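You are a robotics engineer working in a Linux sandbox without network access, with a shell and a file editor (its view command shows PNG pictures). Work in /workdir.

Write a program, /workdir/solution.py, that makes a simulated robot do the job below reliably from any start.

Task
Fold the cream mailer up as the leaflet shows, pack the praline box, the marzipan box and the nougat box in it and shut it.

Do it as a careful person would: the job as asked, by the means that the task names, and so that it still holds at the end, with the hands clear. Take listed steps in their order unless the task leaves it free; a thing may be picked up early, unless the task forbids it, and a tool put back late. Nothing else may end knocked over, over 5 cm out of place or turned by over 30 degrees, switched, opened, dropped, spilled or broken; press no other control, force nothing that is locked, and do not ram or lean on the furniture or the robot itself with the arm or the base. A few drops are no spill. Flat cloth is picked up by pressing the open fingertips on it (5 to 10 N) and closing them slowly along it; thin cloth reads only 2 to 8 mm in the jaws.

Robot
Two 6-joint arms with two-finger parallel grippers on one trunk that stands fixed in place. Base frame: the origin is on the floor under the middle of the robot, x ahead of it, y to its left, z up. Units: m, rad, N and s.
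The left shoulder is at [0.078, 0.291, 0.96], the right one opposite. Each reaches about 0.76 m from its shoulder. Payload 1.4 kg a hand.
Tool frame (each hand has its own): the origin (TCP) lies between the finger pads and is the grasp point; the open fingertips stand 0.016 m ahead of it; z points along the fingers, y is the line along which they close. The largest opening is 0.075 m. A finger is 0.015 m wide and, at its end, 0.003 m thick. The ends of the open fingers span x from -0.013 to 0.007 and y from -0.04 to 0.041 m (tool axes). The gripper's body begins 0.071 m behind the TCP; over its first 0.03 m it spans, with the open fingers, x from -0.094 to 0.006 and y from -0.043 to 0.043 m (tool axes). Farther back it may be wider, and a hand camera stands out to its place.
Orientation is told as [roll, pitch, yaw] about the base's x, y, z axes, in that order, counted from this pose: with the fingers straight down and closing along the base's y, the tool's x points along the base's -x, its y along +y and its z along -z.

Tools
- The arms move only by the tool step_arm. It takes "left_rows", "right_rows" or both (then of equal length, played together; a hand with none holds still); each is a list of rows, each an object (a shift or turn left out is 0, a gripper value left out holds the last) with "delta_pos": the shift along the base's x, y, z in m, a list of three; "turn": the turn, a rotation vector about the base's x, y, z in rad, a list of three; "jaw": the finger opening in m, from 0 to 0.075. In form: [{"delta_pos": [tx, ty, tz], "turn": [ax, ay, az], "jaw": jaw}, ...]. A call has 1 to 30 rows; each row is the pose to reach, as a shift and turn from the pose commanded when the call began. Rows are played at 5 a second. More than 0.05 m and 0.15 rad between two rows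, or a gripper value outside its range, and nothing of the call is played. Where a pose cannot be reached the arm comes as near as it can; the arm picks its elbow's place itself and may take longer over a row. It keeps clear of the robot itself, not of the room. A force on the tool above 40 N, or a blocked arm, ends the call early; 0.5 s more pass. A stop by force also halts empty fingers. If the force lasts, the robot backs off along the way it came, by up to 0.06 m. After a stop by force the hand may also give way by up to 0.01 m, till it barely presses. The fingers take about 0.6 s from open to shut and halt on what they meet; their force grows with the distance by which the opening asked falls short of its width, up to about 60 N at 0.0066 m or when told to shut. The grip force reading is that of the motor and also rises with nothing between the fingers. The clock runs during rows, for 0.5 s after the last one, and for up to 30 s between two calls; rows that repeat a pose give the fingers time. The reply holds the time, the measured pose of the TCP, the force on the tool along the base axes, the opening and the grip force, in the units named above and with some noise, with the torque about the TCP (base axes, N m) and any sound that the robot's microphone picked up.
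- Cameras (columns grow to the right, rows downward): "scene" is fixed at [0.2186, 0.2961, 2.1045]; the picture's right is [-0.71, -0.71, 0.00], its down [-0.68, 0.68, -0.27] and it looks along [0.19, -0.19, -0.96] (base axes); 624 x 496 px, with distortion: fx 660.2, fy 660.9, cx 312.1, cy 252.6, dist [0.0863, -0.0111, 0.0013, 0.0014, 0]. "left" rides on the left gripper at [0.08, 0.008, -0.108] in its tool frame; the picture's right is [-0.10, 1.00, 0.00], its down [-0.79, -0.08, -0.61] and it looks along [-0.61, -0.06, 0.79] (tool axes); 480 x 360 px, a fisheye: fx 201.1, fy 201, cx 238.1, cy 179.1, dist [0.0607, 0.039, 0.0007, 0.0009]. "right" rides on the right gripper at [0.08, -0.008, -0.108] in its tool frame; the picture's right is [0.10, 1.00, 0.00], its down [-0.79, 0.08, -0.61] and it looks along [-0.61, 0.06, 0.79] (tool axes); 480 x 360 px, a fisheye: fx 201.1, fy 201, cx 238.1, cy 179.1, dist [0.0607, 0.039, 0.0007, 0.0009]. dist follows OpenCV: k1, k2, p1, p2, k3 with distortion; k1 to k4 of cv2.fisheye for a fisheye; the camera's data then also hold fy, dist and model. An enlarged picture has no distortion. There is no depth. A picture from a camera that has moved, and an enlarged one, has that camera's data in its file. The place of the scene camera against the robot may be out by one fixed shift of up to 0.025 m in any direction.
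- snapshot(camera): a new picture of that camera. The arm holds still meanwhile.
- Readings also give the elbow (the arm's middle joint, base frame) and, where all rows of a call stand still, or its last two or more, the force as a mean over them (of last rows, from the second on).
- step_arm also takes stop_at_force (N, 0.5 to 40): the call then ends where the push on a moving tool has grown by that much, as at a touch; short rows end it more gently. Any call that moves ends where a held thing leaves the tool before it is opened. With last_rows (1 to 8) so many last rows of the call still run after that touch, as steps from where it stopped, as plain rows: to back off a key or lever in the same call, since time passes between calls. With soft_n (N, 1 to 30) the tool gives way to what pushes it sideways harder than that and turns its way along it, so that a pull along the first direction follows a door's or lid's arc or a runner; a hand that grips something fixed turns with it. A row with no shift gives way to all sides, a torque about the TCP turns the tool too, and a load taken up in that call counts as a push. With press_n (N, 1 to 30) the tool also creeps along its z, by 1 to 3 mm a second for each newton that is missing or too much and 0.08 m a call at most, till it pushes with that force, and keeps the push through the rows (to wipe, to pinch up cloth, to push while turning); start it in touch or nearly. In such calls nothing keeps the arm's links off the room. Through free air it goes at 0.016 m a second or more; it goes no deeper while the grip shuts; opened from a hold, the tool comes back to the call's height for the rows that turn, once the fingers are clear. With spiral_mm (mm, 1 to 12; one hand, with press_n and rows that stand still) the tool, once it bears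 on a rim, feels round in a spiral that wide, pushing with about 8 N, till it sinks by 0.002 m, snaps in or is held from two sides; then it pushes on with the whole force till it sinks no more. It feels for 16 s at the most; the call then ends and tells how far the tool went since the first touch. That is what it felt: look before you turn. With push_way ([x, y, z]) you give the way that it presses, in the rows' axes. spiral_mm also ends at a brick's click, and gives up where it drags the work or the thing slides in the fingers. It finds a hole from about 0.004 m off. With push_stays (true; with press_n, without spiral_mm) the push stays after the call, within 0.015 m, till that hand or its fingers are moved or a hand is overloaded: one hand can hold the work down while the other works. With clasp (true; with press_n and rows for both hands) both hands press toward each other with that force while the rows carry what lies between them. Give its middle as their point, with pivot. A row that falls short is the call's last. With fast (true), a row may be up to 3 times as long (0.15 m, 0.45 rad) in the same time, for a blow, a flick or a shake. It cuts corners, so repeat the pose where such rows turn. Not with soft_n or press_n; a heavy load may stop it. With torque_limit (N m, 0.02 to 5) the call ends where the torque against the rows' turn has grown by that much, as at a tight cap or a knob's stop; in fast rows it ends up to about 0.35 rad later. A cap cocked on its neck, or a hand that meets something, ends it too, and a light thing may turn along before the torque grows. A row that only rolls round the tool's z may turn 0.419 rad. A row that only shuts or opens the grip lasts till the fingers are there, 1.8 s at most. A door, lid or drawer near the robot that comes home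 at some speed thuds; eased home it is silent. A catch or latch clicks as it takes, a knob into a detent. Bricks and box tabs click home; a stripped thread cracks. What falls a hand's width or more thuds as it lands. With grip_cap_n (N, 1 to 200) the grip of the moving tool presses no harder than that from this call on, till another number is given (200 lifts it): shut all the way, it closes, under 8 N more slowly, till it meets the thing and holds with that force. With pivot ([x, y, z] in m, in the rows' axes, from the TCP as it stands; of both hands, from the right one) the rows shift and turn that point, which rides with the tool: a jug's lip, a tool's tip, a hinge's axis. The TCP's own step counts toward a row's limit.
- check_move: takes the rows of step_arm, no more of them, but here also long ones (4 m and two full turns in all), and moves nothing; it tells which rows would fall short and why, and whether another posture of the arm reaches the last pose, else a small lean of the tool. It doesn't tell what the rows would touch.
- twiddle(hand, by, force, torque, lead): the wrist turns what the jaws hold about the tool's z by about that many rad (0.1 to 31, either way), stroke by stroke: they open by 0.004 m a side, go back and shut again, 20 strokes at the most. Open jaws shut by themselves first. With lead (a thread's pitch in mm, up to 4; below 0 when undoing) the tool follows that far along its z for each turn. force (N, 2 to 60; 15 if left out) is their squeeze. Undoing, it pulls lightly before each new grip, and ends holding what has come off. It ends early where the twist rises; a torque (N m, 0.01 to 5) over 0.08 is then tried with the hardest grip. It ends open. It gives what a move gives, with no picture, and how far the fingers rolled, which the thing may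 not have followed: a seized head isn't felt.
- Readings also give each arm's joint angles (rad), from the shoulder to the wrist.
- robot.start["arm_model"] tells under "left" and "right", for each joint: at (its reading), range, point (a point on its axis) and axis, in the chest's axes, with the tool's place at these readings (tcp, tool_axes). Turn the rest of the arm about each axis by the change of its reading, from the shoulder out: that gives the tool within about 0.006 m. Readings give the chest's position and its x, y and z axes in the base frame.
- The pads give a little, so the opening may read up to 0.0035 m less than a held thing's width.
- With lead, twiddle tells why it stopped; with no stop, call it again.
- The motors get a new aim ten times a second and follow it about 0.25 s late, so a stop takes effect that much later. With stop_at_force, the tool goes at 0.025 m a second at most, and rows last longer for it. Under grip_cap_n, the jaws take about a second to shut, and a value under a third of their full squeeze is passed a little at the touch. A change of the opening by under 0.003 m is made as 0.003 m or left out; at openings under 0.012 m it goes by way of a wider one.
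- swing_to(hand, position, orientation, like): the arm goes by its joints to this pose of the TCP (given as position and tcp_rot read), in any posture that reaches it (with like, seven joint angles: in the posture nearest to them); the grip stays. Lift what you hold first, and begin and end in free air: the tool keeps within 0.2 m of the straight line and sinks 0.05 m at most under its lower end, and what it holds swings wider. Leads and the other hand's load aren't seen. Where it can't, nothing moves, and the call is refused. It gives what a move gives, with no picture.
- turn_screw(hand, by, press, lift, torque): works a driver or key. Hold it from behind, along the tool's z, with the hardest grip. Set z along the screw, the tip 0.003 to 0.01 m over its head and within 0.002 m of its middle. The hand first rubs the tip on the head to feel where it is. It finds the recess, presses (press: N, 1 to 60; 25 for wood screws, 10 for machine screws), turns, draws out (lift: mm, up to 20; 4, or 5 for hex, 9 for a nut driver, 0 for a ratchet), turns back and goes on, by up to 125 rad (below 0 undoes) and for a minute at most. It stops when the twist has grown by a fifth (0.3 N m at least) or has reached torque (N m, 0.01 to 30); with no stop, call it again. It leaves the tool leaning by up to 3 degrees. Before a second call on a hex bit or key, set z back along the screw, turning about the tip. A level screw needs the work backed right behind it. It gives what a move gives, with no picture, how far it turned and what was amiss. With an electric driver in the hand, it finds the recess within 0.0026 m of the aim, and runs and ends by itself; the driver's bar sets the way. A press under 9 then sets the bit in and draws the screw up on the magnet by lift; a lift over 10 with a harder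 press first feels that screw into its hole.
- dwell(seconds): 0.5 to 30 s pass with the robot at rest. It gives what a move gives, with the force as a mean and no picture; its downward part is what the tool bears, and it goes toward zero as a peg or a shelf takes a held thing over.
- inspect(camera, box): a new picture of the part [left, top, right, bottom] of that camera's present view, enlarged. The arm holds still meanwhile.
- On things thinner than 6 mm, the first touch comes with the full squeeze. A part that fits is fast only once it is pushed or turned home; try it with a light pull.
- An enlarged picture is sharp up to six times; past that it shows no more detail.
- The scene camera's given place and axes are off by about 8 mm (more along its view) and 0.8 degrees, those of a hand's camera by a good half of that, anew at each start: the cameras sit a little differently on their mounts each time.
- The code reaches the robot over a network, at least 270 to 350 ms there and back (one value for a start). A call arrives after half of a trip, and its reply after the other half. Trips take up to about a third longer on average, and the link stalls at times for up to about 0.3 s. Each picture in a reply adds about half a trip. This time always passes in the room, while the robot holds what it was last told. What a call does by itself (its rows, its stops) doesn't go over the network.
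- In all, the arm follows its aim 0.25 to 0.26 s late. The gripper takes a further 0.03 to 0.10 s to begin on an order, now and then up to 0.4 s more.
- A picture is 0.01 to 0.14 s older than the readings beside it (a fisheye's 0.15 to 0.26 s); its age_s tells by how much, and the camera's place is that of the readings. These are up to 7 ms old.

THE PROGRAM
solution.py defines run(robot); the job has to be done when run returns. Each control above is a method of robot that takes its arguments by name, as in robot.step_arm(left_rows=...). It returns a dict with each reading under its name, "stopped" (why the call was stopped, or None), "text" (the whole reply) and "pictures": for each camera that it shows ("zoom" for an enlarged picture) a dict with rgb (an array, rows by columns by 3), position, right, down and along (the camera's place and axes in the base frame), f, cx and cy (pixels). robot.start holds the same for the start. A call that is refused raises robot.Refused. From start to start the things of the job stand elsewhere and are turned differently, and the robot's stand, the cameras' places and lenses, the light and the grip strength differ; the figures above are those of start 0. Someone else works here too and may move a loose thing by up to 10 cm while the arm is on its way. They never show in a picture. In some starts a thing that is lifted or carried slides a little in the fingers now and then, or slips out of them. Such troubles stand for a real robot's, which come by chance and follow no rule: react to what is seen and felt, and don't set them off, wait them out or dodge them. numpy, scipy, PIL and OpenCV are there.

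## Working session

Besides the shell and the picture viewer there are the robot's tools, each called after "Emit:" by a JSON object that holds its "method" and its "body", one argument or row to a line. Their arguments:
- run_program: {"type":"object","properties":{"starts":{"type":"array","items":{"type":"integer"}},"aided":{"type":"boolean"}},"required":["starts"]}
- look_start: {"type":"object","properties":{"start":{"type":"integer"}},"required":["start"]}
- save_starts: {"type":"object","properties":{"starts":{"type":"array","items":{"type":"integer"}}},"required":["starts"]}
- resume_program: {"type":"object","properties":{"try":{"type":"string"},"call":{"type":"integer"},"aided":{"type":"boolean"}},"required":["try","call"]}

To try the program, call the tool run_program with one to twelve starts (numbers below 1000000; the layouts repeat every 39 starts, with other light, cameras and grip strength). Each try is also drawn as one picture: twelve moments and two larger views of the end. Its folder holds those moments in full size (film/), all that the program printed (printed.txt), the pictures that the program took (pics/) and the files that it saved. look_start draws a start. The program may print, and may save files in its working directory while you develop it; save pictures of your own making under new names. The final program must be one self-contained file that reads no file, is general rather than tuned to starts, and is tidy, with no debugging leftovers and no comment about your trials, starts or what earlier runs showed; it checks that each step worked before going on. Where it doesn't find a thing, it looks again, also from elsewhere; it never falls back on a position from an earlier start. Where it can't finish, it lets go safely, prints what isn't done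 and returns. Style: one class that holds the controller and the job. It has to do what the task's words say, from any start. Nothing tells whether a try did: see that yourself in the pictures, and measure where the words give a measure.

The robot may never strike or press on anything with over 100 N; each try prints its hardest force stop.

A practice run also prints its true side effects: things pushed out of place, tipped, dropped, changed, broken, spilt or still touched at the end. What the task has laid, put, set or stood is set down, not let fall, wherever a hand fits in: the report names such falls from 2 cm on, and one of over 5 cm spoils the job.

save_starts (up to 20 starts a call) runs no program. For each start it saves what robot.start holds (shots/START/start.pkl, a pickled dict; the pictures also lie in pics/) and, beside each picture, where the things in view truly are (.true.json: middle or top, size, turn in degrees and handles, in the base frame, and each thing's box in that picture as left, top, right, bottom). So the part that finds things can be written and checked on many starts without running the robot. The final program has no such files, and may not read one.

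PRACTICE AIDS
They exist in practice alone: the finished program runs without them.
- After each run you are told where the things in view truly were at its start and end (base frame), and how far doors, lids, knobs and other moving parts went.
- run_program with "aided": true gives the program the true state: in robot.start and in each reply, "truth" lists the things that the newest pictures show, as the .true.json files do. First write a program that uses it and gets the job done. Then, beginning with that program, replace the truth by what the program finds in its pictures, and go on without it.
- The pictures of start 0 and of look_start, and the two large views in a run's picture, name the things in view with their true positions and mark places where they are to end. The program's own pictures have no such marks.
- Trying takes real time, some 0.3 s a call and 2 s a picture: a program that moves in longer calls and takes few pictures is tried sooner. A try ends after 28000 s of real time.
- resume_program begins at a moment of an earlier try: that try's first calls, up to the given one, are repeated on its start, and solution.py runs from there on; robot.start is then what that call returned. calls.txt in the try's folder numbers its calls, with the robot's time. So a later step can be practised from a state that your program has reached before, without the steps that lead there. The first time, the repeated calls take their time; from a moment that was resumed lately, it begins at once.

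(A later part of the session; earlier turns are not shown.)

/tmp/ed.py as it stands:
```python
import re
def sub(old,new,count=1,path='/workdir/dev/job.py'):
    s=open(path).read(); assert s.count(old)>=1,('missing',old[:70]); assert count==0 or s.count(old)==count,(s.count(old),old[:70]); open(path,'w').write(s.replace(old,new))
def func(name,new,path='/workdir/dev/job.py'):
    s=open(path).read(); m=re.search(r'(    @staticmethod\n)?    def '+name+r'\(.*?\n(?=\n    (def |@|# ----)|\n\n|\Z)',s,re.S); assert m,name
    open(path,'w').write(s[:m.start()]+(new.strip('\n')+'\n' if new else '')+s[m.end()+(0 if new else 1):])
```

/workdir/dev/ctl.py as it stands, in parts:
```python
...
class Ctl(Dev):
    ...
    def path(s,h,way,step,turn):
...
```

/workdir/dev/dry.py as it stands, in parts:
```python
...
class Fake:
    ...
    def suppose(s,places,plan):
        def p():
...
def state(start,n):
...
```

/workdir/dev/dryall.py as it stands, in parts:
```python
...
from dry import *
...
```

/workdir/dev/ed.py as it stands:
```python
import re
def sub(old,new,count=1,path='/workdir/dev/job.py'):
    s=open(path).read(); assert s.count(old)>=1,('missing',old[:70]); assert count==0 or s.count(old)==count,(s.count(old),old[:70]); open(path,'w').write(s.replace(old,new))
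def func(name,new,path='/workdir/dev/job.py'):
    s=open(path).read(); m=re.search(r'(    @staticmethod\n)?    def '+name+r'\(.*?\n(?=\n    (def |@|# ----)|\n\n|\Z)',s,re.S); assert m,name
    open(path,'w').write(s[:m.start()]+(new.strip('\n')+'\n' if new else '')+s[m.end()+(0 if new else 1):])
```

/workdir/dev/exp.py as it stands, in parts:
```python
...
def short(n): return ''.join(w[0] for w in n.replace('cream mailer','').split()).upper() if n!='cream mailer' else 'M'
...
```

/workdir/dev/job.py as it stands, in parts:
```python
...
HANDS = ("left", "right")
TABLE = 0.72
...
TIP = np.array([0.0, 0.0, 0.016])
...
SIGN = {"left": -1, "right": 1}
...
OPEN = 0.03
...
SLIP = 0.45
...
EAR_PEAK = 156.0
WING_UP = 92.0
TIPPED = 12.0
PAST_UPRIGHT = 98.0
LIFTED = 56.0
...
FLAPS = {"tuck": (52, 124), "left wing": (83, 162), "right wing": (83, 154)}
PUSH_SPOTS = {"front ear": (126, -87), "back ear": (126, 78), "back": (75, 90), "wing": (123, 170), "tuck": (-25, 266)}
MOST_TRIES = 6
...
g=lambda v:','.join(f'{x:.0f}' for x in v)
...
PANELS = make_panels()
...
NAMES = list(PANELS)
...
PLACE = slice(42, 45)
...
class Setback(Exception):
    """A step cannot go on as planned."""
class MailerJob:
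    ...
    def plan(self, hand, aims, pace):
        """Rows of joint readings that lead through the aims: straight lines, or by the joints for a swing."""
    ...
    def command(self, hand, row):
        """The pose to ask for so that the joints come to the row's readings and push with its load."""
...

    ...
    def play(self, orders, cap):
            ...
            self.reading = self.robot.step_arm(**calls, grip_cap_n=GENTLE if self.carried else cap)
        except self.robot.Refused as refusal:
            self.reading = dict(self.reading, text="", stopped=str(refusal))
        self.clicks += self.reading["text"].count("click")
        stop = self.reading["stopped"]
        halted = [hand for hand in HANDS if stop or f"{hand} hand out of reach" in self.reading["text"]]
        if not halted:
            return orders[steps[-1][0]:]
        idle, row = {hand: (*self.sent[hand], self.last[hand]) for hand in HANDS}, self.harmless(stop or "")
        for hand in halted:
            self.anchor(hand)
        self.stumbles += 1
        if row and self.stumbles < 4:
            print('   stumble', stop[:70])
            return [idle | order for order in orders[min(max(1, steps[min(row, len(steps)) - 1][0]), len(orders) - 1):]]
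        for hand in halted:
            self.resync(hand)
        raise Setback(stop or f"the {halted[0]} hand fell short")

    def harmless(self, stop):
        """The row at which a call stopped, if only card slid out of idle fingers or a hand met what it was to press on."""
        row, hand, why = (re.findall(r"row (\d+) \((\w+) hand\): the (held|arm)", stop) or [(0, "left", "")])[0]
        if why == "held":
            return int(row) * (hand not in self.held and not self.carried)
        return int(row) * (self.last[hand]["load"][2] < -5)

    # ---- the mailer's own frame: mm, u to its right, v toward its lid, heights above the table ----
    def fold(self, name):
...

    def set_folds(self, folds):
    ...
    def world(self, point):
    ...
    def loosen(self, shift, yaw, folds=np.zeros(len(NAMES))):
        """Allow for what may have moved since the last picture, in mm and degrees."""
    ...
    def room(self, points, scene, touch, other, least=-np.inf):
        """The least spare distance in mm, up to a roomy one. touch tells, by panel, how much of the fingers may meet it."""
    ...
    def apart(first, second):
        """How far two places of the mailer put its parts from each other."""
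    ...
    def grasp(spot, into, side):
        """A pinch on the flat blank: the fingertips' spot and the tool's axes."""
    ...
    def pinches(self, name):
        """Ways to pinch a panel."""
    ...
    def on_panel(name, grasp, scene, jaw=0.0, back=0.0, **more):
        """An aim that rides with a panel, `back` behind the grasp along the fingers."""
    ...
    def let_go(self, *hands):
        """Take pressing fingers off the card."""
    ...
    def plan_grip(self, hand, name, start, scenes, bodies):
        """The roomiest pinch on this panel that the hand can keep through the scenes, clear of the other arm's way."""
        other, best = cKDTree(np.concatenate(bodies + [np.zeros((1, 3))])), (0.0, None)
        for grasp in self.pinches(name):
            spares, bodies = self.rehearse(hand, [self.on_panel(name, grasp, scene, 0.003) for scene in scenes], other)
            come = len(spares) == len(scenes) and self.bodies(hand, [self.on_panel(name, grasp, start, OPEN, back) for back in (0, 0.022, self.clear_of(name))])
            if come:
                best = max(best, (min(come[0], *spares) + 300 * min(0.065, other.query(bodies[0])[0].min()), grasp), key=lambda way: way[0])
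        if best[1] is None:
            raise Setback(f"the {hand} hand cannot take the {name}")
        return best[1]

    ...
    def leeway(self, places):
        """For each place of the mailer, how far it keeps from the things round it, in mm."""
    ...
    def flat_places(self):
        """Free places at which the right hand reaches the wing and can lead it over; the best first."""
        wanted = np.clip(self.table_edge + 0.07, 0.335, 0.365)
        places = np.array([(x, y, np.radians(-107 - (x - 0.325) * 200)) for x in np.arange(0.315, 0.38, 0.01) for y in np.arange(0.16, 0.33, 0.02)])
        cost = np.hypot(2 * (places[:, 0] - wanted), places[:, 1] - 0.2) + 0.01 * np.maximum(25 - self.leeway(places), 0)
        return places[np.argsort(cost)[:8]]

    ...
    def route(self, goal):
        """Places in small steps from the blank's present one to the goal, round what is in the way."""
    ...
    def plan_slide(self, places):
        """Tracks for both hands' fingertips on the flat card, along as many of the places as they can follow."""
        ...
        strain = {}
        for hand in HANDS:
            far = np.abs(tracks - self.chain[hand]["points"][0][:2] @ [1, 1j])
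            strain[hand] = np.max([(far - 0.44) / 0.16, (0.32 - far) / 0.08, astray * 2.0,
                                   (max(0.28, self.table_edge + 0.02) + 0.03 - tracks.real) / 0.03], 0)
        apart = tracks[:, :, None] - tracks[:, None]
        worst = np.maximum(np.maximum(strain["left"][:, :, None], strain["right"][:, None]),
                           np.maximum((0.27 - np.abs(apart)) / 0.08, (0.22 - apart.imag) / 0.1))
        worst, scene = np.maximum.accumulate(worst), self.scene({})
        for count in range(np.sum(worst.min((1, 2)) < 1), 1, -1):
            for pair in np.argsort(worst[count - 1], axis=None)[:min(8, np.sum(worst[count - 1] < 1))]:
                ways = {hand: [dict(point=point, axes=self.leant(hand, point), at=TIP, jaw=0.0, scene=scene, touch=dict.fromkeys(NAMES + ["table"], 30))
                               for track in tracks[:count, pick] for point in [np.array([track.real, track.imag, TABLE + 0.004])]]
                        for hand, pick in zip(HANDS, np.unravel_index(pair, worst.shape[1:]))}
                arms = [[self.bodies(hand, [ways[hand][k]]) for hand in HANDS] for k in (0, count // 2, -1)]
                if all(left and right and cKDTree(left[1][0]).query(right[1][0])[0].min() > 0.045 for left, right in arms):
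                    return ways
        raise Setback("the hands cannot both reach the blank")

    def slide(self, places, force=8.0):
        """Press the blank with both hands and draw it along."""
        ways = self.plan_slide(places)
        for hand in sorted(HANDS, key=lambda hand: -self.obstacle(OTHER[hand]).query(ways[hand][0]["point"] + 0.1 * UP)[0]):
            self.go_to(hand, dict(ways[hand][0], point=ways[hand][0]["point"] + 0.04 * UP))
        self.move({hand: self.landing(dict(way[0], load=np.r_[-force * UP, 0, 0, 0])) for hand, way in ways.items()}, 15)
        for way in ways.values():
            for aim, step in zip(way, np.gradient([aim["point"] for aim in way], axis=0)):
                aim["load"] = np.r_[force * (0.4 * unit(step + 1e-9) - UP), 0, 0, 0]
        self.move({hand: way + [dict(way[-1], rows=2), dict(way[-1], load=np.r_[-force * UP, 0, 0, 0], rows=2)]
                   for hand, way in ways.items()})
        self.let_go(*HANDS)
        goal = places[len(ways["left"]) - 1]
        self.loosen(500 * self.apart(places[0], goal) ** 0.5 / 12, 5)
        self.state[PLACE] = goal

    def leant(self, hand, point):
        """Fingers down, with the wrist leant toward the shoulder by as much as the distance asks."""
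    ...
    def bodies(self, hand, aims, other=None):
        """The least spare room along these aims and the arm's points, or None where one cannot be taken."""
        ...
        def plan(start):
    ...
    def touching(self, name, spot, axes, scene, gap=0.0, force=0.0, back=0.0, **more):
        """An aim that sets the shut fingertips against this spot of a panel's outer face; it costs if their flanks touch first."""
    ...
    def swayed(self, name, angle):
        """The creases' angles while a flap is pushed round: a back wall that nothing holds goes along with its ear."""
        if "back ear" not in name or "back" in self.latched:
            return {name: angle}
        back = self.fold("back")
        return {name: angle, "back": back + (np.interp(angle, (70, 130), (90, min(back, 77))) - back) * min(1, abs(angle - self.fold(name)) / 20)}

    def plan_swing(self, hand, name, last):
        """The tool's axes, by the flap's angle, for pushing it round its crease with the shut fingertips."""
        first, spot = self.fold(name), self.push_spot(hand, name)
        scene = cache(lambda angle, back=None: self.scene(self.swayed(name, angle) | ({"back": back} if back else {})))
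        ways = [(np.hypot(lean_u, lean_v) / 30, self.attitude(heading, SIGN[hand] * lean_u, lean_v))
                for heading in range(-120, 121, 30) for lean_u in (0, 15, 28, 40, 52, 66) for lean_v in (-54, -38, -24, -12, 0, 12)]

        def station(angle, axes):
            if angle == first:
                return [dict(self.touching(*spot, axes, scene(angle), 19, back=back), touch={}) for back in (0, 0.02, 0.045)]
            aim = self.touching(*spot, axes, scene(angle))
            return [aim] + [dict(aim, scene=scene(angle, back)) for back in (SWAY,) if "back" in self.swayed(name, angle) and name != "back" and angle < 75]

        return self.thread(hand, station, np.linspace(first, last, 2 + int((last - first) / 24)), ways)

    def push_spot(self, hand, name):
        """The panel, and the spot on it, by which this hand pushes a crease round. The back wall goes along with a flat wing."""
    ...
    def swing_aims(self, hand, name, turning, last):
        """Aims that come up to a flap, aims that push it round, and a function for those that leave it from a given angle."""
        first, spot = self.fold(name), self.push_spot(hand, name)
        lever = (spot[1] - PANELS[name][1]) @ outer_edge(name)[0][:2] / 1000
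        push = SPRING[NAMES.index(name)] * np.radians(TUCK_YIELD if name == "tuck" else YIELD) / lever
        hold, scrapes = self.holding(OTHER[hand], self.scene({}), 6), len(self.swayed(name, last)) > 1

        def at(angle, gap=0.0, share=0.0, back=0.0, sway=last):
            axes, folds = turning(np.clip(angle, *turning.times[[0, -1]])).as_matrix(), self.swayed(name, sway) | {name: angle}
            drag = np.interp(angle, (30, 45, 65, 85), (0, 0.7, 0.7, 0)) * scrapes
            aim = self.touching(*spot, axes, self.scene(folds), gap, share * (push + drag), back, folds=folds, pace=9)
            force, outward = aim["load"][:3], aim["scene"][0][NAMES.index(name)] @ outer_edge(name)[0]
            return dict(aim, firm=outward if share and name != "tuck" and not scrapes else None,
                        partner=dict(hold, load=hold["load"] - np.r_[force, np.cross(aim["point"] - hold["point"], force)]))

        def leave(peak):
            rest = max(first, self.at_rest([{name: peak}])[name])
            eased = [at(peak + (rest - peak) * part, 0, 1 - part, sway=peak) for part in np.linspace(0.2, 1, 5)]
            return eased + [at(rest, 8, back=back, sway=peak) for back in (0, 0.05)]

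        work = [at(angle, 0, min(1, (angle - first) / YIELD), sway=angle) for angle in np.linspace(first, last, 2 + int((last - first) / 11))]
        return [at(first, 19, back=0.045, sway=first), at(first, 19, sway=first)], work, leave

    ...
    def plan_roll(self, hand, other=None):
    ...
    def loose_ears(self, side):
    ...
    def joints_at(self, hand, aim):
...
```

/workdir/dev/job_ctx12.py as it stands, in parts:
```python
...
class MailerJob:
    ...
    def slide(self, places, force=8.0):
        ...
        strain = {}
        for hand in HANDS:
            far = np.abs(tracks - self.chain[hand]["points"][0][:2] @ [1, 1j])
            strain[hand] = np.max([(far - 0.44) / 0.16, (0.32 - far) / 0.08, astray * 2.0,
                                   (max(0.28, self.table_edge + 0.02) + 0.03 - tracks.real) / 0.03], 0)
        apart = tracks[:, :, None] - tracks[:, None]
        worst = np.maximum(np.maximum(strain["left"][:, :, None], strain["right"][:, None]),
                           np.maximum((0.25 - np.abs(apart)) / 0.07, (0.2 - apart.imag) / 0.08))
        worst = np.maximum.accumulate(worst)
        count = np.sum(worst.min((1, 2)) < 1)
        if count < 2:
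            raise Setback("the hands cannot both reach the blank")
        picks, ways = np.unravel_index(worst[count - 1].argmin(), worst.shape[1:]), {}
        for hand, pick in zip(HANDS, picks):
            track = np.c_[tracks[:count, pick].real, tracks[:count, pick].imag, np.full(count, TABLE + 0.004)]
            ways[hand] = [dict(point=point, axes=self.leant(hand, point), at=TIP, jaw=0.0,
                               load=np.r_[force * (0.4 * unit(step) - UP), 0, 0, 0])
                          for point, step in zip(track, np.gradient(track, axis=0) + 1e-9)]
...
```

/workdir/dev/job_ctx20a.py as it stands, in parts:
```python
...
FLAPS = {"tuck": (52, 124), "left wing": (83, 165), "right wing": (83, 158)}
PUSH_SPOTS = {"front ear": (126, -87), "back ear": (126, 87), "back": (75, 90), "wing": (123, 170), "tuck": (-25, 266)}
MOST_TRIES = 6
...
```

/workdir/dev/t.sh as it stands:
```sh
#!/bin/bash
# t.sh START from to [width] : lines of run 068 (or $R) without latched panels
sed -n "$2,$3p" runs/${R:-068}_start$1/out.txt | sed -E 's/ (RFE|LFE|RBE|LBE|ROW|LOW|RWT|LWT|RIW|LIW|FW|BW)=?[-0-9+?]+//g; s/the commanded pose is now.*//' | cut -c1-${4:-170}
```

```bash
cd /workdir && export OMP_NUM_THREADS=1; cat > /tmp/e3.py <<'E'
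import sys; sys.path.insert(0,'/workdir/dev')
from ed import *
sub('''        places = np.array([(x, y, np.radians(-107 - (x - 0.325) * 200)) for x in np.arange(0.315, 0.38, 0.01) for y in np.arange(0.16, 0.33, 0.02)])
        cost = np.hypot(2 * (places[:, 0] - wanted), places[:, 1] - 0.2) + 0.01 * np.maximum(25 - self.leeway(places), 0)
        return places[np.argsort(cost)[:8]]''','''        x, y, more = np.array(list(product(np.arange(0.315, 0.38, 0.01), np.arange(0.16, 0.33, 0.02), (0, 6, -6)))).T
        places = np.c_[x, y, -np.radians(108.5 + 200 * (x - 0.325) + 50 * (y - 0.2) + more)]
        cost = np.hypot(2 * (x - wanted), y - 0.2) + np.abs(more - 1) / 150 + 0.01 * np.maximum(25 - self.leeway(places), 0)
        return places[np.argsort(cost)[:12]]''')
sub('''        for grasp in self.pinches(name):
            aims = [self.on_panel(name, grasp, scenes[0], OPEN, back) for back in (0, 0.022, 0.045)]
''','''        for grasp in self.pinches(name):
            if grasp[0][1] > LOW_ON_WING + 0.012 * (self.tries["setbacks"] // 2):
                continue
            aims = [self.on_panel(name, grasp, scenes[0], OPEN, back) for back in (0, 0.022, 0.045)]
''')
sub('''TIPPED = 12.0
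''','''LOW_ON_WING = 0.175
TIPPED = 12.0
''')
sub('''        idle, row = {hand: (*self.sent[hand], self.last[hand]) for hand in HANDS}, self.harmless(stop or "")
''','''        idle, (row, pressing) = {hand: (*self.sent[hand], self.last[hand]) for hand in HANDS}, self.harmless(stop or "")
''')
sub('''            return [idle | order for order in orders[min(max(1, steps[min(row, len(steps)) - 1][0]), len(orders) - 1):]]
''','''            orders = [idle | order for order in orders[min(max(1, steps[min(row, len(steps)) - 1][0]), len(orders) - 1):]]
            for order, hand in product(orders, pressing):
                eased = dict(order[hand][2], load=0.85 * order[hand][2]["load"], strain=0.85 * order[hand][2]["strain"])
                order[hand] = (*self.command(hand, eased), eased)
            return orders
''')
func('harmless','''    def harmless(self, stop):
        """The row at which a call stopped, if only card slid out of idle fingers or a hand met what it was to press on, and that hand."""
        row, hand, why = (re.findall(r"row (\\d+) \\((\\w+) hand\\): the (held|arm)", stop) or [(0, "left", "")])[0]
        if why == "held":
            return int(row) * (hand not in self.held and not self.carried), []
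        return int(row) * (self.last[hand]["load"][2] < -5), [hand]
''')
E
python3 /tmp/e3.py; R=069 dev/t.sh 24 3 20 200; for r in 068 069; do for d in runs/${r}_start*; do echo -n "${d#runs/}: "; awk '/^wing /{exit} / fit/{printf "%s ", $(NF-1)}' $d/out.txt | cut -c1-170; echo; done; done | grep -v '^$' | head -24
```

```text
0.45/0.93 pra>pra 0.51 mar>mar 0.65 nou>nou 0.70 #49 lr fit88 495,314,42 e-7,9,2
== #49 104s raising the wing
#58 rl fit86 483,310,28 e-5,7,1
#67 rl fit87 480,309,23 e-4,7,1
Setback in raising the wing: the hands cannot both reach the blank.
#71 lr fit89 480,309,23 e-6,8,1
== #71 176s raising the wing
Setback in raising the wing: the hands cannot both reach the blank.
#75 lr fit88 480,309,23 e-6,8,1
== #75 185s raising the wing
Setback in raising the wing: the hands cannot both reach the blank.
#79 lr fit87 480,309,23 e-6,8,1
== #79 194s raising the wing
Setback in raising the wing: the hands cannot both reach the blank.
#83 lr fit88 480,309,23 e-5,7,1
Not done: raising the wing, and all that follows it.
END 203.0
068_start0: 488,235,-97 388,191,-107 369,197,-111 
068_start12: 421,167,-84 376,194,-104 370,197,-110 
068_start15: 381,242,-18 369,221,-52 350,177,-95 344,222,-107 
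068_start19: 438,0,-62 345,157,-99 351,205,-112 
068_start24: 495,314,42 488,307,32 480,297,22 475,288,13 462,280,-4 447,262,-23 431,247,-40 414,232,-58 396,216,-77 369,196,-104 362,194,-112 362,194,-112 
068_start28: 397,241,-155 347,221,-118 330,199,-111 
068_start3: 
068_start33: 393,125,39 e-1,3,1 e-18,20,-38 e-1,1,0 362,169,-61 349,184,-95 341,195,-105 
068_start37: 431,91,-72 299,222,-109 331,205,-109 
068_start5: 335,194,140 337,204,168 353,221,-153 342,201,-115 
068_start7: 475,51,22 463,103,-23 425,135,-61 377,196,-100 366,197,-114 
068_start9: 355,99,-40 335,227,-81 320,291,-108 
069_start0: 488,235,-97 392,193,-105 368,194,-110 
069_start12: 421,167,-84 375,190,-104 365,194,-111 
069_start15: 381,242,-18 368,221,-55 351,183,-96 343,221,-108 
069_start19: 438,0,-62 360,146,-96 359,208,-114 
069_start24: 495,314,42 483,310,28 480,309,23 480,309,23 480,309,23 480,309,23 480,309,23 
069_start28: 397,241,-155 348,222,-118 330,197,-111 
069_start3: 276,195,-80 336,314,-109 335,298,-110 
069_start33: 393,125,39 358,181,4 365,169,-32 365,169,-32 352,167,-56 340,169,-94 334,200,-108 
069_start37: 431,91,-72 298,223,-110 332,205,-109 
069_start5: 335,194,140 337,202,167 354,219,-151 346,219,-117 
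069_start7: 475,51,22 462,104,-24 422,136,-62 375,194,-98 363,199,-111 
069_start9: 355,99,-40 336,227,-81 324,287,-107 
```

```bash
cd /workdir && export OMP_NUM_THREADS=1; cat > /tmp/e4.py <<'E'
import sys; sys.path.insert(0,'/workdir/dev')
from ed import *
sub('''        worst, scene = np.maximum.accumulate(worst), self.scene({})
''','''        worst = np.maximum.accumulate(worst)
''')
sub('''                ways = {hand: [dict(point=point, axes=self.leant(hand, point), at=TIP, jaw=0.0, scene=scene, touch=dict.fromkeys(NAMES + ["table"], 30))
                               for track in tracks[:count, pick] for point in [np.array([track.real, track.imag, TABLE + 0.004])]]
                        for hand, pick in zip(HANDS, np.unravel_index(pair, worst.shape[1:]))}
''','''                ways = {hand: self.along(hand, tracks[:count, pick]) for hand, pick in zip(HANDS, np.unravel_index(pair, worst.shape[1:]))}
''')
sub('''                    return ways
        raise Setback("the hands cannot both reach the blank")
''','''                    return ways, places[:count]
        return {}, places[:1]

    def plan_drag(self, goal):
        """A track for one hand's fingertips on the floor panel, straight toward the goal as far as there is room."""
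        start = self.state[PLACE]
        places = np.linspace(start, np.r_[goal[:2], start[2]], 2 + int(np.hypot(*(goal - start)[:2]) / 0.012))[:8]
        spare = self.leeway(places)
        places = places[np.minimum.accumulate(spare) >= min(spare[0] - 1, 15)]
        track = (self.world(np.array([0, 25, 0]))[:2] + (1.2 + SLIP) * (places - start)[:, :2]) @ [1, 1j]
        for hand in sorted(HANDS, key=lambda hand: SIGN[hand] * start[1]):
            if len(places) > 2 and self.bodies(hand, self.along(hand, track)):
                return {hand: self.along(hand, track)}, places
        return {}, places[:1]

    def along(self, hand, track):
        """Aims for the shut fingertips on the flat card, at points given as complex numbers."""
        points, scene = np.c_[track.real, track.imag, np.full(len(track), TABLE + 0.004)], self.scene({})
        return [dict(point=point, axes=self.leant(hand, point), at=TIP, jaw=0.0, scene=scene, touch=dict.fromkeys(NAMES + ["table"], 30))
                for point in points]
''')
sub('''    def slide(self, places, force=8.0):
        """Press the blank with both hands and draw it along."""
        ways = self.plan_slide(places)
        for hand in sorted(HANDS, key=''','''    def slide(self, route, force=8.0):
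        """Press the blank with both hands and draw it along the route; where they get nowhere, draw it nearer with one."""
        ways, places = self.plan_slide(route)
        if len(places) < min(5, len(route)):
            ways, places = max((ways, places), self.plan_drag(route[-1]), key=lambda plan: len(plan[1]))
        if not ways:
            raise Setback("the hands cannot draw the blank along")
        for hand in sorted(ways, key=''')
sub('''        self.let_go(*HANDS)
        goal = places[len(ways["left"]) - 1]
        self.loosen(500 * self.apart(places[0], goal) ** 0.5 / 12, 5)
        self.state[PLACE] = goal
''','''        self.let_go(*ways)
        self.loosen(42 * self.apart(places[0], places[-1]) ** 0.5, 10 / len(ways))
        self.state[PLACE] = places[-1]
''')
E
python3 /tmp/e4.py; cat dev/batch.sh; rm -f /tmp/out/*.txt; time dev/batch.sh 24 3 2 22 0 9; for s in 24 3 2 22 0 9; do echo "-- $s"; grep "^== [12] \|LEFT\|Setback\|^back \|Error" /tmp/out/$s.txt | cut -c1-150; done
```

```text
#!/bin/bash
export OMP_NUM_THREADS=1 OPENBLAS_NUM_THREADS=1; mkdir -p /tmp/out
for s in "$@"; do nice python3 /workdir/dev/dryall.py $s > /tmp/out/$s.txt 2>&1; done
-- 24
== 1 raising the wing sim 19 cpu 0 at 495,314,42
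== 2 raising the back wall sim 215 cpu 19 at 365,200,-117
back 162.0 [114.5 159.    0. ] [-0.9 -0.4  0. ] [-30. -42.   4.]
LEFT: None sim 1116 cpu 77
-- 3
== 1 raising the wing sim 15 cpu 0 at 276,195,-80
== 2 raising the back wall sim 105 cpu 6 at 315,220,-102
back 156.9090909090909 [113.6 171.3   0. ] [-1.  -0.3  0. ] [-30. -42.   4.]
LEFT: None sim 1001 cpu 60
-- 2
== 1 raising the wing sim 16 cpu 0 at 453,248,-25
== 2 raising the back wall sim 217 cpu 19 at 335,240,-113
back 162.0 [114.5 159.    0. ] [-0.9 -0.4  0. ] [ -0. -34.   4.]
Setback in holding the front wall for the right side: the hands find no place where they can work on the mailer.
LEFT: holding the front wall for the right side sim 400 cpu 144
-- 22
== 1 raising the wing sim 16 cpu 0 at 361,277,-42
== 2 raising the back wall sim 132 cpu 8 at 317,224,-103
back 162.0 [114.5 159.    0. ] [-0.9 -0.4  0. ] [ -0. -42.   4.]
Setback in holding the front wall for the right side: the hands find no place where they can work on the mailer.
LEFT: holding the front wall for the right side sim 318 cpu 128
-- 0
== 1 raising the wing sim 17 cpu 0 at 488,235,-97
== 2 raising the back wall sim 130 cpu 7 at 365,200,-117
back 162.0 [114.5 159.    0. ] [-0.9 -0.4  0. ] [-30. -42.   4.]
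LEFT: None sim 1035 cpu 57
-- 9
== 1 raising the wing sim 14 cpu 0 at 355,99,-40
== 2 raising the back wall sim 134 cpu 7 at 315,200,-107
back 162.0 [113.6 171.3   0. ] [-1.  -0.3  0. ] [  0. -42.   4.]
LEFT: None sim 1042 cpu 58
real	8m47.317s
user	8m44.908s
sys	0m1.474s
```

```bash
cd /workdir && export OMP_NUM_THREADS=1; sed -i 's|np.abs(more - 1) / 150 + 0.01|np.abs(more - 2) / 100 + 0.01|' dev/job.py; sed -n 100,120p dev/dry.py; grep "^== " /tmp/out/22.txt /tmp/out/2.txt | cut -c1-120; cat > /tmp/s1.py <<'E'
import sys; sys.path.insert(0,'/workdir/dev')
from dry import *
s=int(sys.argv[1]); J=state(s,4); J=J[0] if isinstance(J,tuple) else J
print({k:(g(v[0]*1000),round(np.degrees(v[1]))) for k,v in J.blocks.items()})
for x in (0.30,0.33,0.36,0.39,0.42,0.45):
    o=f'x{x}'
    for a in (-60,-70,-80,-90,-100,-110,-120,-130):
        ys=np.arange(0.05,0.4,0.01); l=J.leeway(np.array([(x,y,np.radians(a)) for y in ys])); ok=ys[l>15]
        o+=f' {a}:'+(f'{ok.min():.2f}' if len(ok) else '----')
    print(o)
E
python3 /tmp/s1.py 22; python3 /tmp/s1.py 2
```

```text
def verbose():
    sup=X.suppose
    def suppose(s,places,plan):
        def p():
            try: return plan()
            except Setback as e: print('     at',g(s.state[PLACE]*[1000,1000,57.3]),e); raise
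        if len(places)==0: print('     no places')
        return sup(s,places,p)
    X.suppose=suppose
def state(start,n):
    F=install(start,False); J=X(F); J.__dict__.update(pickle.load(open(f'/tmp/dry/s{start}_{n}.pkl','rb'))); print(g(J.state[PLACE]*[1000,1000,57.3]),{n:round(J.fold(n)) for n in NAMES if abs(J.fold(n))>1}); return J
if __name__=='__main__':
    F=install(int(sys.argv[1]) if len(sys.argv)>1 else 4); os.makedirs('/tmp/dry',exist_ok=True); os.chdir('/tmp/dry')
    runpy.run_path('/workdir/solution.py')['run'](F); print('dry time',round(F.clock))
/tmp/out/22.txt:== 1 raising the wing sim 16 cpu 0 at 361,277,-42
/tmp/out/22.txt:== 2 raising the back wall sim 132 cpu 8 at 317,224,-103
/tmp/out/22.txt:== 3 raising the front wall sim 260 cpu 12 at 420,280,-92
/tmp/out/22.txt:== 4 holding the front wall for the right side sim 314 cpu 13 at 420,280,-92
/tmp/out/2.txt:== 1 raising the wing sim 16 cpu 0 at 453,248,-25
/tmp/out/2.txt:== 2 raising the back wall sim 217 cpu 19 at 335,240,-113
/tmp/out/2.txt:== 3 raising the front wall sim 342 cpu 23 at 420,280,-92
/tmp/out/2.txt:== 4 holding the front wall for the right side sim 397 cpu 24 at 420,280,-92
420,280,-92 {'front': 61, 'back': 91, 'lid': -31, 'right back ear': -38, 'right wing': -2, 'left back ear': -38}
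{'platform': ('-100,0,500', 0), 'praline box': ('431,-29,739', -90), 'marzipan box': ('430,-107,738', -90), 'nougat box': ('430,-185,738', -90), 'board': ('430,-107,725', -90), 'leaflet': ('712,247,720', 0)}
x0.3 -60:---- -70:0.25 -80:0.25 -90:0.25 -100:0.17 -110:0.06 -120:---- -130:----
x0.33 -60:0.25 -70:0.26 -80:0.25 -90:0.25 -100:0.23 -110:0.18 -120:0.12 -130:----
x0.36 -60:0.25 -70:0.26 -80:0.26 -90:0.25 -100:0.26 -110:0.21 -120:0.18 -130:0.18
x0.39 -60:0.25 -70:0.26 -80:0.26 -90:0.25 -100:0.26 -110:0.25 -120:0.21 -130:0.18
x0.42 -60:0.25 -70:0.26 -80:0.26 -90:0.25 -100:0.26 -110:0.25 -120:0.24 -130:0.33
x0.45 -60:---- -70:0.26 -80:0.26 -90:0.25 -100:0.26 -110:0.25 -120:0.31 -130:----
420,280,-92 {'front': 61, 'back': 91, 'lid': -31, 'right back ear': -38, 'right wing': -2, 'left back ear': -38}
{'platform': ('-100,0,500', 0), 'praline box': ('364,-43,739', -41), 'marzipan box': ('422,-95,738', -41), 'nougat box': ('481,-146,738', -41), 'board': ('422,-95,725', -41), 'leaflet': ('806,218,720', 0)}
x0.3 -60:---- -70:0.27 -80:0.27 -90:0.25 -100:0.21 -110:0.17 -120:---- -130:----
x0.33 -60:0.26 -70:0.28 -80:0.27 -90:0.28 -100:0.24 -110:0.20 -120:0.18 -130:----
x0.36 -60:0.23 -70:0.27 -80:0.28 -90:0.28 -100:0.28 -110:0.23 -120:0.21 -130:0.18
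x0.39 -60:0.20 -70:0.24 -80:0.28 -90:0.28 -100:0.28 -110:0.27 -120:0.21 -130:0.21
x0.42 -60:0.18 -70:0.22 -80:0.25 -90:0.28 -100:0.28 -110:0.28 -120:0.25 -130:0.20
x0.45 -60:0.15 -70:0.19 -80:0.23 -90:0.26 -100:0.27 -110:0.27 -120:0.27 -130:0.23
```

```bash
cd /workdir && export OMP_NUM_THREADS=1; cat > /tmp/s2.py <<'E'
import sys; sys.path.insert(0,'/workdir/dev')
from dry import *
s=int(sys.argv[1]); J=state(s,4); start=J.scene({})
def plan(start):
    hand,other='right','left'; o=''
    J.set_folds({'front':88}); scenes=[J.scene({}),J.scene({},tip=(other+' outer',TIPPED))]
    try: w,b=J.plan_roll(hand); o+=f'roll{w} '
    except Setback: o+='NOROLL '; b=[]
    try: grasp=J.plan_grip(other,'front',start,scenes,b); o+='grip '
    except Setback:
        try: grasp=J.plan_grip(other,'front',scenes[0],scenes,b); o+='grip-here '
        except Setback: return o+'NOGRIP'
    J.last[other]=dict(q=J.joints_at(other,J.on_panel('front',grasp,scenes[0])),jaw=0.003)
    for ear in J.loose_ears(hand):
        try: J.plan_swing(hand,ear,EAR_PEAK); o+='ear '
        except Setback: o+='NO'+short(ear)+' '
        J.set_folds({ear:88})
    J.set_folds({'back':77})
    try: J.plan_swing(hand,'back',PAST_UPRIGHT); o+='nudge'
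    except Setback: o+='NONUDGE'
    return o
for p in eval(sys.argv[2]):
    P=np.array(p)*[1e-3,1e-3,np.pi/180]
    print(p,round(J.leeway(P[None])[0]),J.suppose([P],lambda:plan(start))[1],flush=True)
E
(python3 /tmp/s2.py 22 '[(395,260,-90),(370,260,-90),(345,255,-90),(320,255,-90),(370,260,-80),(345,260,-100),(360,220,-110),(335,190,-110),(370,190,-120),(345,260,-70)]' > /tmp/o1.txt & python3 /tmp/s2.py 2 '[(395,285,-90),(345,285,-90),(345,250,-100),(360,235,-110),(335,205,-110),(390,245,-70),(420,225,-70),(390,205,-60),(420,250,-80),(380,215,-120)]' > /tmp/o2.txt; wait); cat /tmp/o1.txt /tmp/o2.txt
```

```text
420,280,-92 {'front': 61, 'back': 91, 'lid': -31, 'right back ear': -38, 'right wing': -2, 'left back ear': -38}
(395, 260, -90) 25 NOROLL grip NORFE NORBE nudge
(370, 260, -90) 25 roll(-5, -29, 20) NOGRIP
(345, 255, -90) 20 roll(-5, -22, 20) NOGRIP
(320, 255, -90) 20 NOROLL grip NORFE NORBE nudge
(370, 260, -80) 21 roll(-5, -29, 28) grip-here ear NORBE nudge
(345, 260, -100) 22 NOROLL grip NORFE NORBE nudge
(360, 220, -110) 17 NOROLL grip NORFE NORBE nudge
(335, 190, -110) 25 NOROLL grip NORFE NORBE nudge
(370, 190, -120) 20 NOROLL grip NORFE NORBE nudge
(345, 260, -70) 24 roll(-5, -22, 36) grip-here ear NORBE nudge
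420,280,-92 {'front': 61, 'back': 91, 'lid': -31, 'right back ear': -38, 'right wing': -2, 'left back ear': -38}
(395, 285, -90) 22 NOROLL grip NORFE NORBE nudge
(345, 285, -90) 22 NOROLL grip NORFE NORBE nudge
(345, 250, -100) 11 NOROLL grip NORFE NORBE nudge
(360, 235, -110) 20 NOROLL grip NORFE NORBE nudge
(335, 205, -110) 16 NOROLL grip NORFE NORBE nudge
(390, 245, -70) 20 roll(-5, -29, 28) grip-here ear NORBE nudge
(420, 225, -70) 24 roll(-5, -29, 28) grip-here ear NORBE nudge
(390, 205, -60) 20 roll(-5, -22, 28) grip-here ear NORBE nudge
(420, 250, -80) 16 NOROLL grip NORFE NORBE nudge
(380, 215, -120) 26 NOROLL grip NORFE NORBE nudge
```

```bash
cd /workdir && export OMP_NUM_THREADS=1; cat > /tmp/s3.py <<'E'
import sys; sys.path.insert(0,'/workdir/dev')
from dry import *
s=int(sys.argv[1]); J=state(s,4); start=J.scene({})
def plan(start):
    hand,other='right','left'; o=''
    J.set_folds({'front':88}); scenes=[J.scene({}),J.scene({},tip=(other+' outer',TIPPED))]
    try: w,b=J.plan_roll(hand); o+=f'roll{w} '
    except Setback: o+='NOROLL '; b=[]
    try: grasp=J.plan_grip(other,'front',scenes[0],scenes,b); o+='grip '
    except Setback: return o+'NOGRIP'
    J.last[other]=dict(q=J.joints_at(other,J.on_panel('front',grasp,scenes[0])),jaw=0.003)
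    for fe,v,peak in ((0,78,156),(88,87,156),(0,87,156),(0,100,156),(0,87,135)):
        J.set_folds({'right front ear':fe}); job.PUSH_SPOTS['back ear']=(126,v)
        try: t=J.plan_swing(hand,'right back ear',peak); o+=f'ok{fe},{v},{peak} '
        except Setback: o+='- '
    job.PUSH_SPOTS['back ear']=(126,78)
    J.set_folds({'right back ear':88,'right front ear':0,'back':80})
    try: J.plan_swing(hand,'right front ear',156); o+='front-after'
    except Setback: o+='NOFRONT'
    return o
for p in eval(sys.argv[2]):
    P=np.array(p)*[1e-3,1e-3,np.pi/180]
    print(p,round(J.leeway(P[None])[0]),J.suppose([P],lambda:plan(start))[1],flush=True)
E
(python3 /tmp/s3.py 22 '[(370,260,-80),(345,260,-80),(345,260,-70),(325,255,-70),(335,255,-60),(395,170,-90),(395,200,-90)]' > /tmp/o1.txt & python3 /tmp/s3.py 2 '[(390,245,-70),(360,270,-70),(390,205,-60),(360,235,-60),(390,175,-50),(365,200,-50),(400,140,-40)]' > /tmp/o2.txt; wait); cat /tmp/o1.txt /tmp/o2.txt
```

```text
420,280,-92 {'front': 61, 'back': 91, 'lid': -31, 'right back ear': -38, 'right wing': -2, 'left back ear': -38}
(370, 260, -80) 21 roll(-5, -29, 28) grip - - - ok0,100,156 - front-after
(345, 260, -80) 21 roll(-15, -22, 28) grip ok0,78,156 ok88,87,156 ok0,87,156 ok0,100,156 ok0,87,135 front-after
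(345, 260, -70) 24 roll(-5, -22, 36) grip - - - ok0,100,156 - front-after
(325, 255, -70) 19 roll(-5, -22, 36) grip - - - ok0,100,156 - front-after
(335, 255, -60) 21 roll(-15, -22, 36) NOGRIP
(395, 170, -90) -17 roll(-15, -22, 28) grip - ok88,87,156 ok0,87,156 ok0,100,156 ok0,87,135 front-after
(395, 200, -90) -13 roll(-15, -22, 28) grip - ok88,87,156 ok0,87,156 ok0,100,156 ok0,87,135 front-after
420,280,-92 {'front': 61, 'back': 91, 'lid': -31, 'right back ear': -38, 'right wing': -2, 'left back ear': -38}
(390, 245, -70) 20 roll(-5, -29, 28) grip - - - ok0,100,156 - front-after
(360, 270, -70) 19 roll(-5, -29, 28) grip - - - ok0,100,156 - front-after
(390, 205, -60) 20 roll(-5, -22, 28) grip - - - - - front-after
(360, 235, -60) 23 roll(-5, -22, 28) NOGRIP
(390, 175, -50) 25 NOROLL grip - - - - - NOFRONT
(365, 200, -50) 24 roll(-5, -29, 20) NOGRIP
(400, 140, -40) 25 NOROLL grip - - - - - NOFRONT
```

```bash
cd /workdir && export OMP_NUM_THREADS=1; cat > /tmp/e5.py <<'E'
import sys; sys.path.insert(0,'/workdir/dev')
from ed import *
sub('"back ear": (126, 78),','"back ear": (126, 87),')
func('push_spot','''    def push_spot(self, hand, name, angle=0.0):
        """The panel, and the spot on it, by which this hand pushes a crease round. The back wall goes along with a flat wing.

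        The ear of a loose back wall is pushed low down at first: the wall leans in, and the ear's corner drags on the floor."""
        panel = hand + " wing" if name == "back" and self.fold(hand + " wing") < 25 else name
        u, v = PUSH_SPOTS[panel.removeprefix(hand + " ")]
        return panel, np.array([SIGN[hand] * u, np.interp(angle, (65, 125), (77, 98)) if self.scrapes(name) else v])

    def scrapes(self, name):
        return "back ear" in name and "back" not in self.latched
''')
sub('''        if "back ear" not in name or "back" in self.latched:
''','''        if not self.scrapes(name):
''')
sub('''        first, spot = self.fold(name), self.push_spot(hand, name)
        scene = cache(''','''        first = self.fold(name)
        scene = cache(''')
sub('''        def station(angle, axes):
            if angle == first:''','''        def station(angle, axes):
            spot = self.push_spot(hand, name, angle)
            if angle == first:''')
sub('''if "back" in self.swayed(name, angle) and name != "back" and angle < 75]''','''if self.scrapes(name) and angle < 75]''')
sub('''        first, spot = self.fold(name), self.push_spot(hand, name)
        lever = (spot[1] - PANELS[name][1])''','''        first = self.fold(name)
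        lever = (self.push_spot(hand, name)[1] - PANELS[name][1])''')
sub('''len(self.swayed(name, last)) > 1''','''self.scrapes(name)''')
sub('''            aim = self.touching(*spot, axes, self.scene(folds), gap, share * (push + drag), back, folds=folds, pace=9)''',
'''            aim = self.touching(*self.push_spot(hand, name, angle), axes, self.scene(folds), gap, share * (push + drag), back, folds=folds, pace=9)''')
E
python3 /tmp/e5.py; (python3 /tmp/s2.py 22 '[(370,260,-80),(345,260,-80),(355,255,-85),(345,260,-70),(325,255,-70),(395,200,-90),(395,110,-90)]' > /tmp/o1.txt & python3 /tmp/s2.py 2 '[(390,245,-70),(360,270,-70),(370,260,-70),(345,285,-80),(360,285,-80),(375,230,-62)]' > /tmp/o2.txt; wait); cat /tmp/o1.txt /tmp/o2.txt
```

```text
420,280,-92 {'front': 61, 'back': 91, 'lid': -31, 'right back ear': -38, 'right wing': -2, 'left back ear': -38}
(370, 260, -80) 21 roll(-5, -29, 28) grip-here ear NORBE nudge
(345, 260, -80) 21 roll(-15, -22, 28) grip-here ear ear nudge
(355, 255, -85) 19 roll(-5, -22, 28) grip-here ear ear nudge
(345, 260, -70) 24 roll(-5, -22, 36) grip-here ear NORBE nudge
(325, 255, -70) 19 roll(-5, -22, 36) grip-here ear NORBE nudge
(395, 200, -90) -13 roll(-15, -22, 28) grip-here ear NORBE nudge
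(395, 110, -90) -19 NOROLL grip NORFE NORBE nudge
420,280,-92 {'front': 61, 'back': 91, 'lid': -31, 'right back ear': -38, 'right wing': -2, 'left back ear': -38}
(390, 245, -70) 20 roll(-5, -29, 28) grip-here ear NORBE nudge
(360, 270, -70) 19 roll(-5, -29, 28) grip-here ear NORBE nudge
(370, 260, -70) 18 roll(5, -29, 28) grip-here ear NORBE nudge
(345, 285, -80) 25 NOROLL grip NORFE NORBE nudge
(360, 285, -80) 22 NOROLL grip NORFE NORBE nudge
(375, 230, -62) 22 roll(-5, -22, 28) grip-here ear NORBE nudge
```

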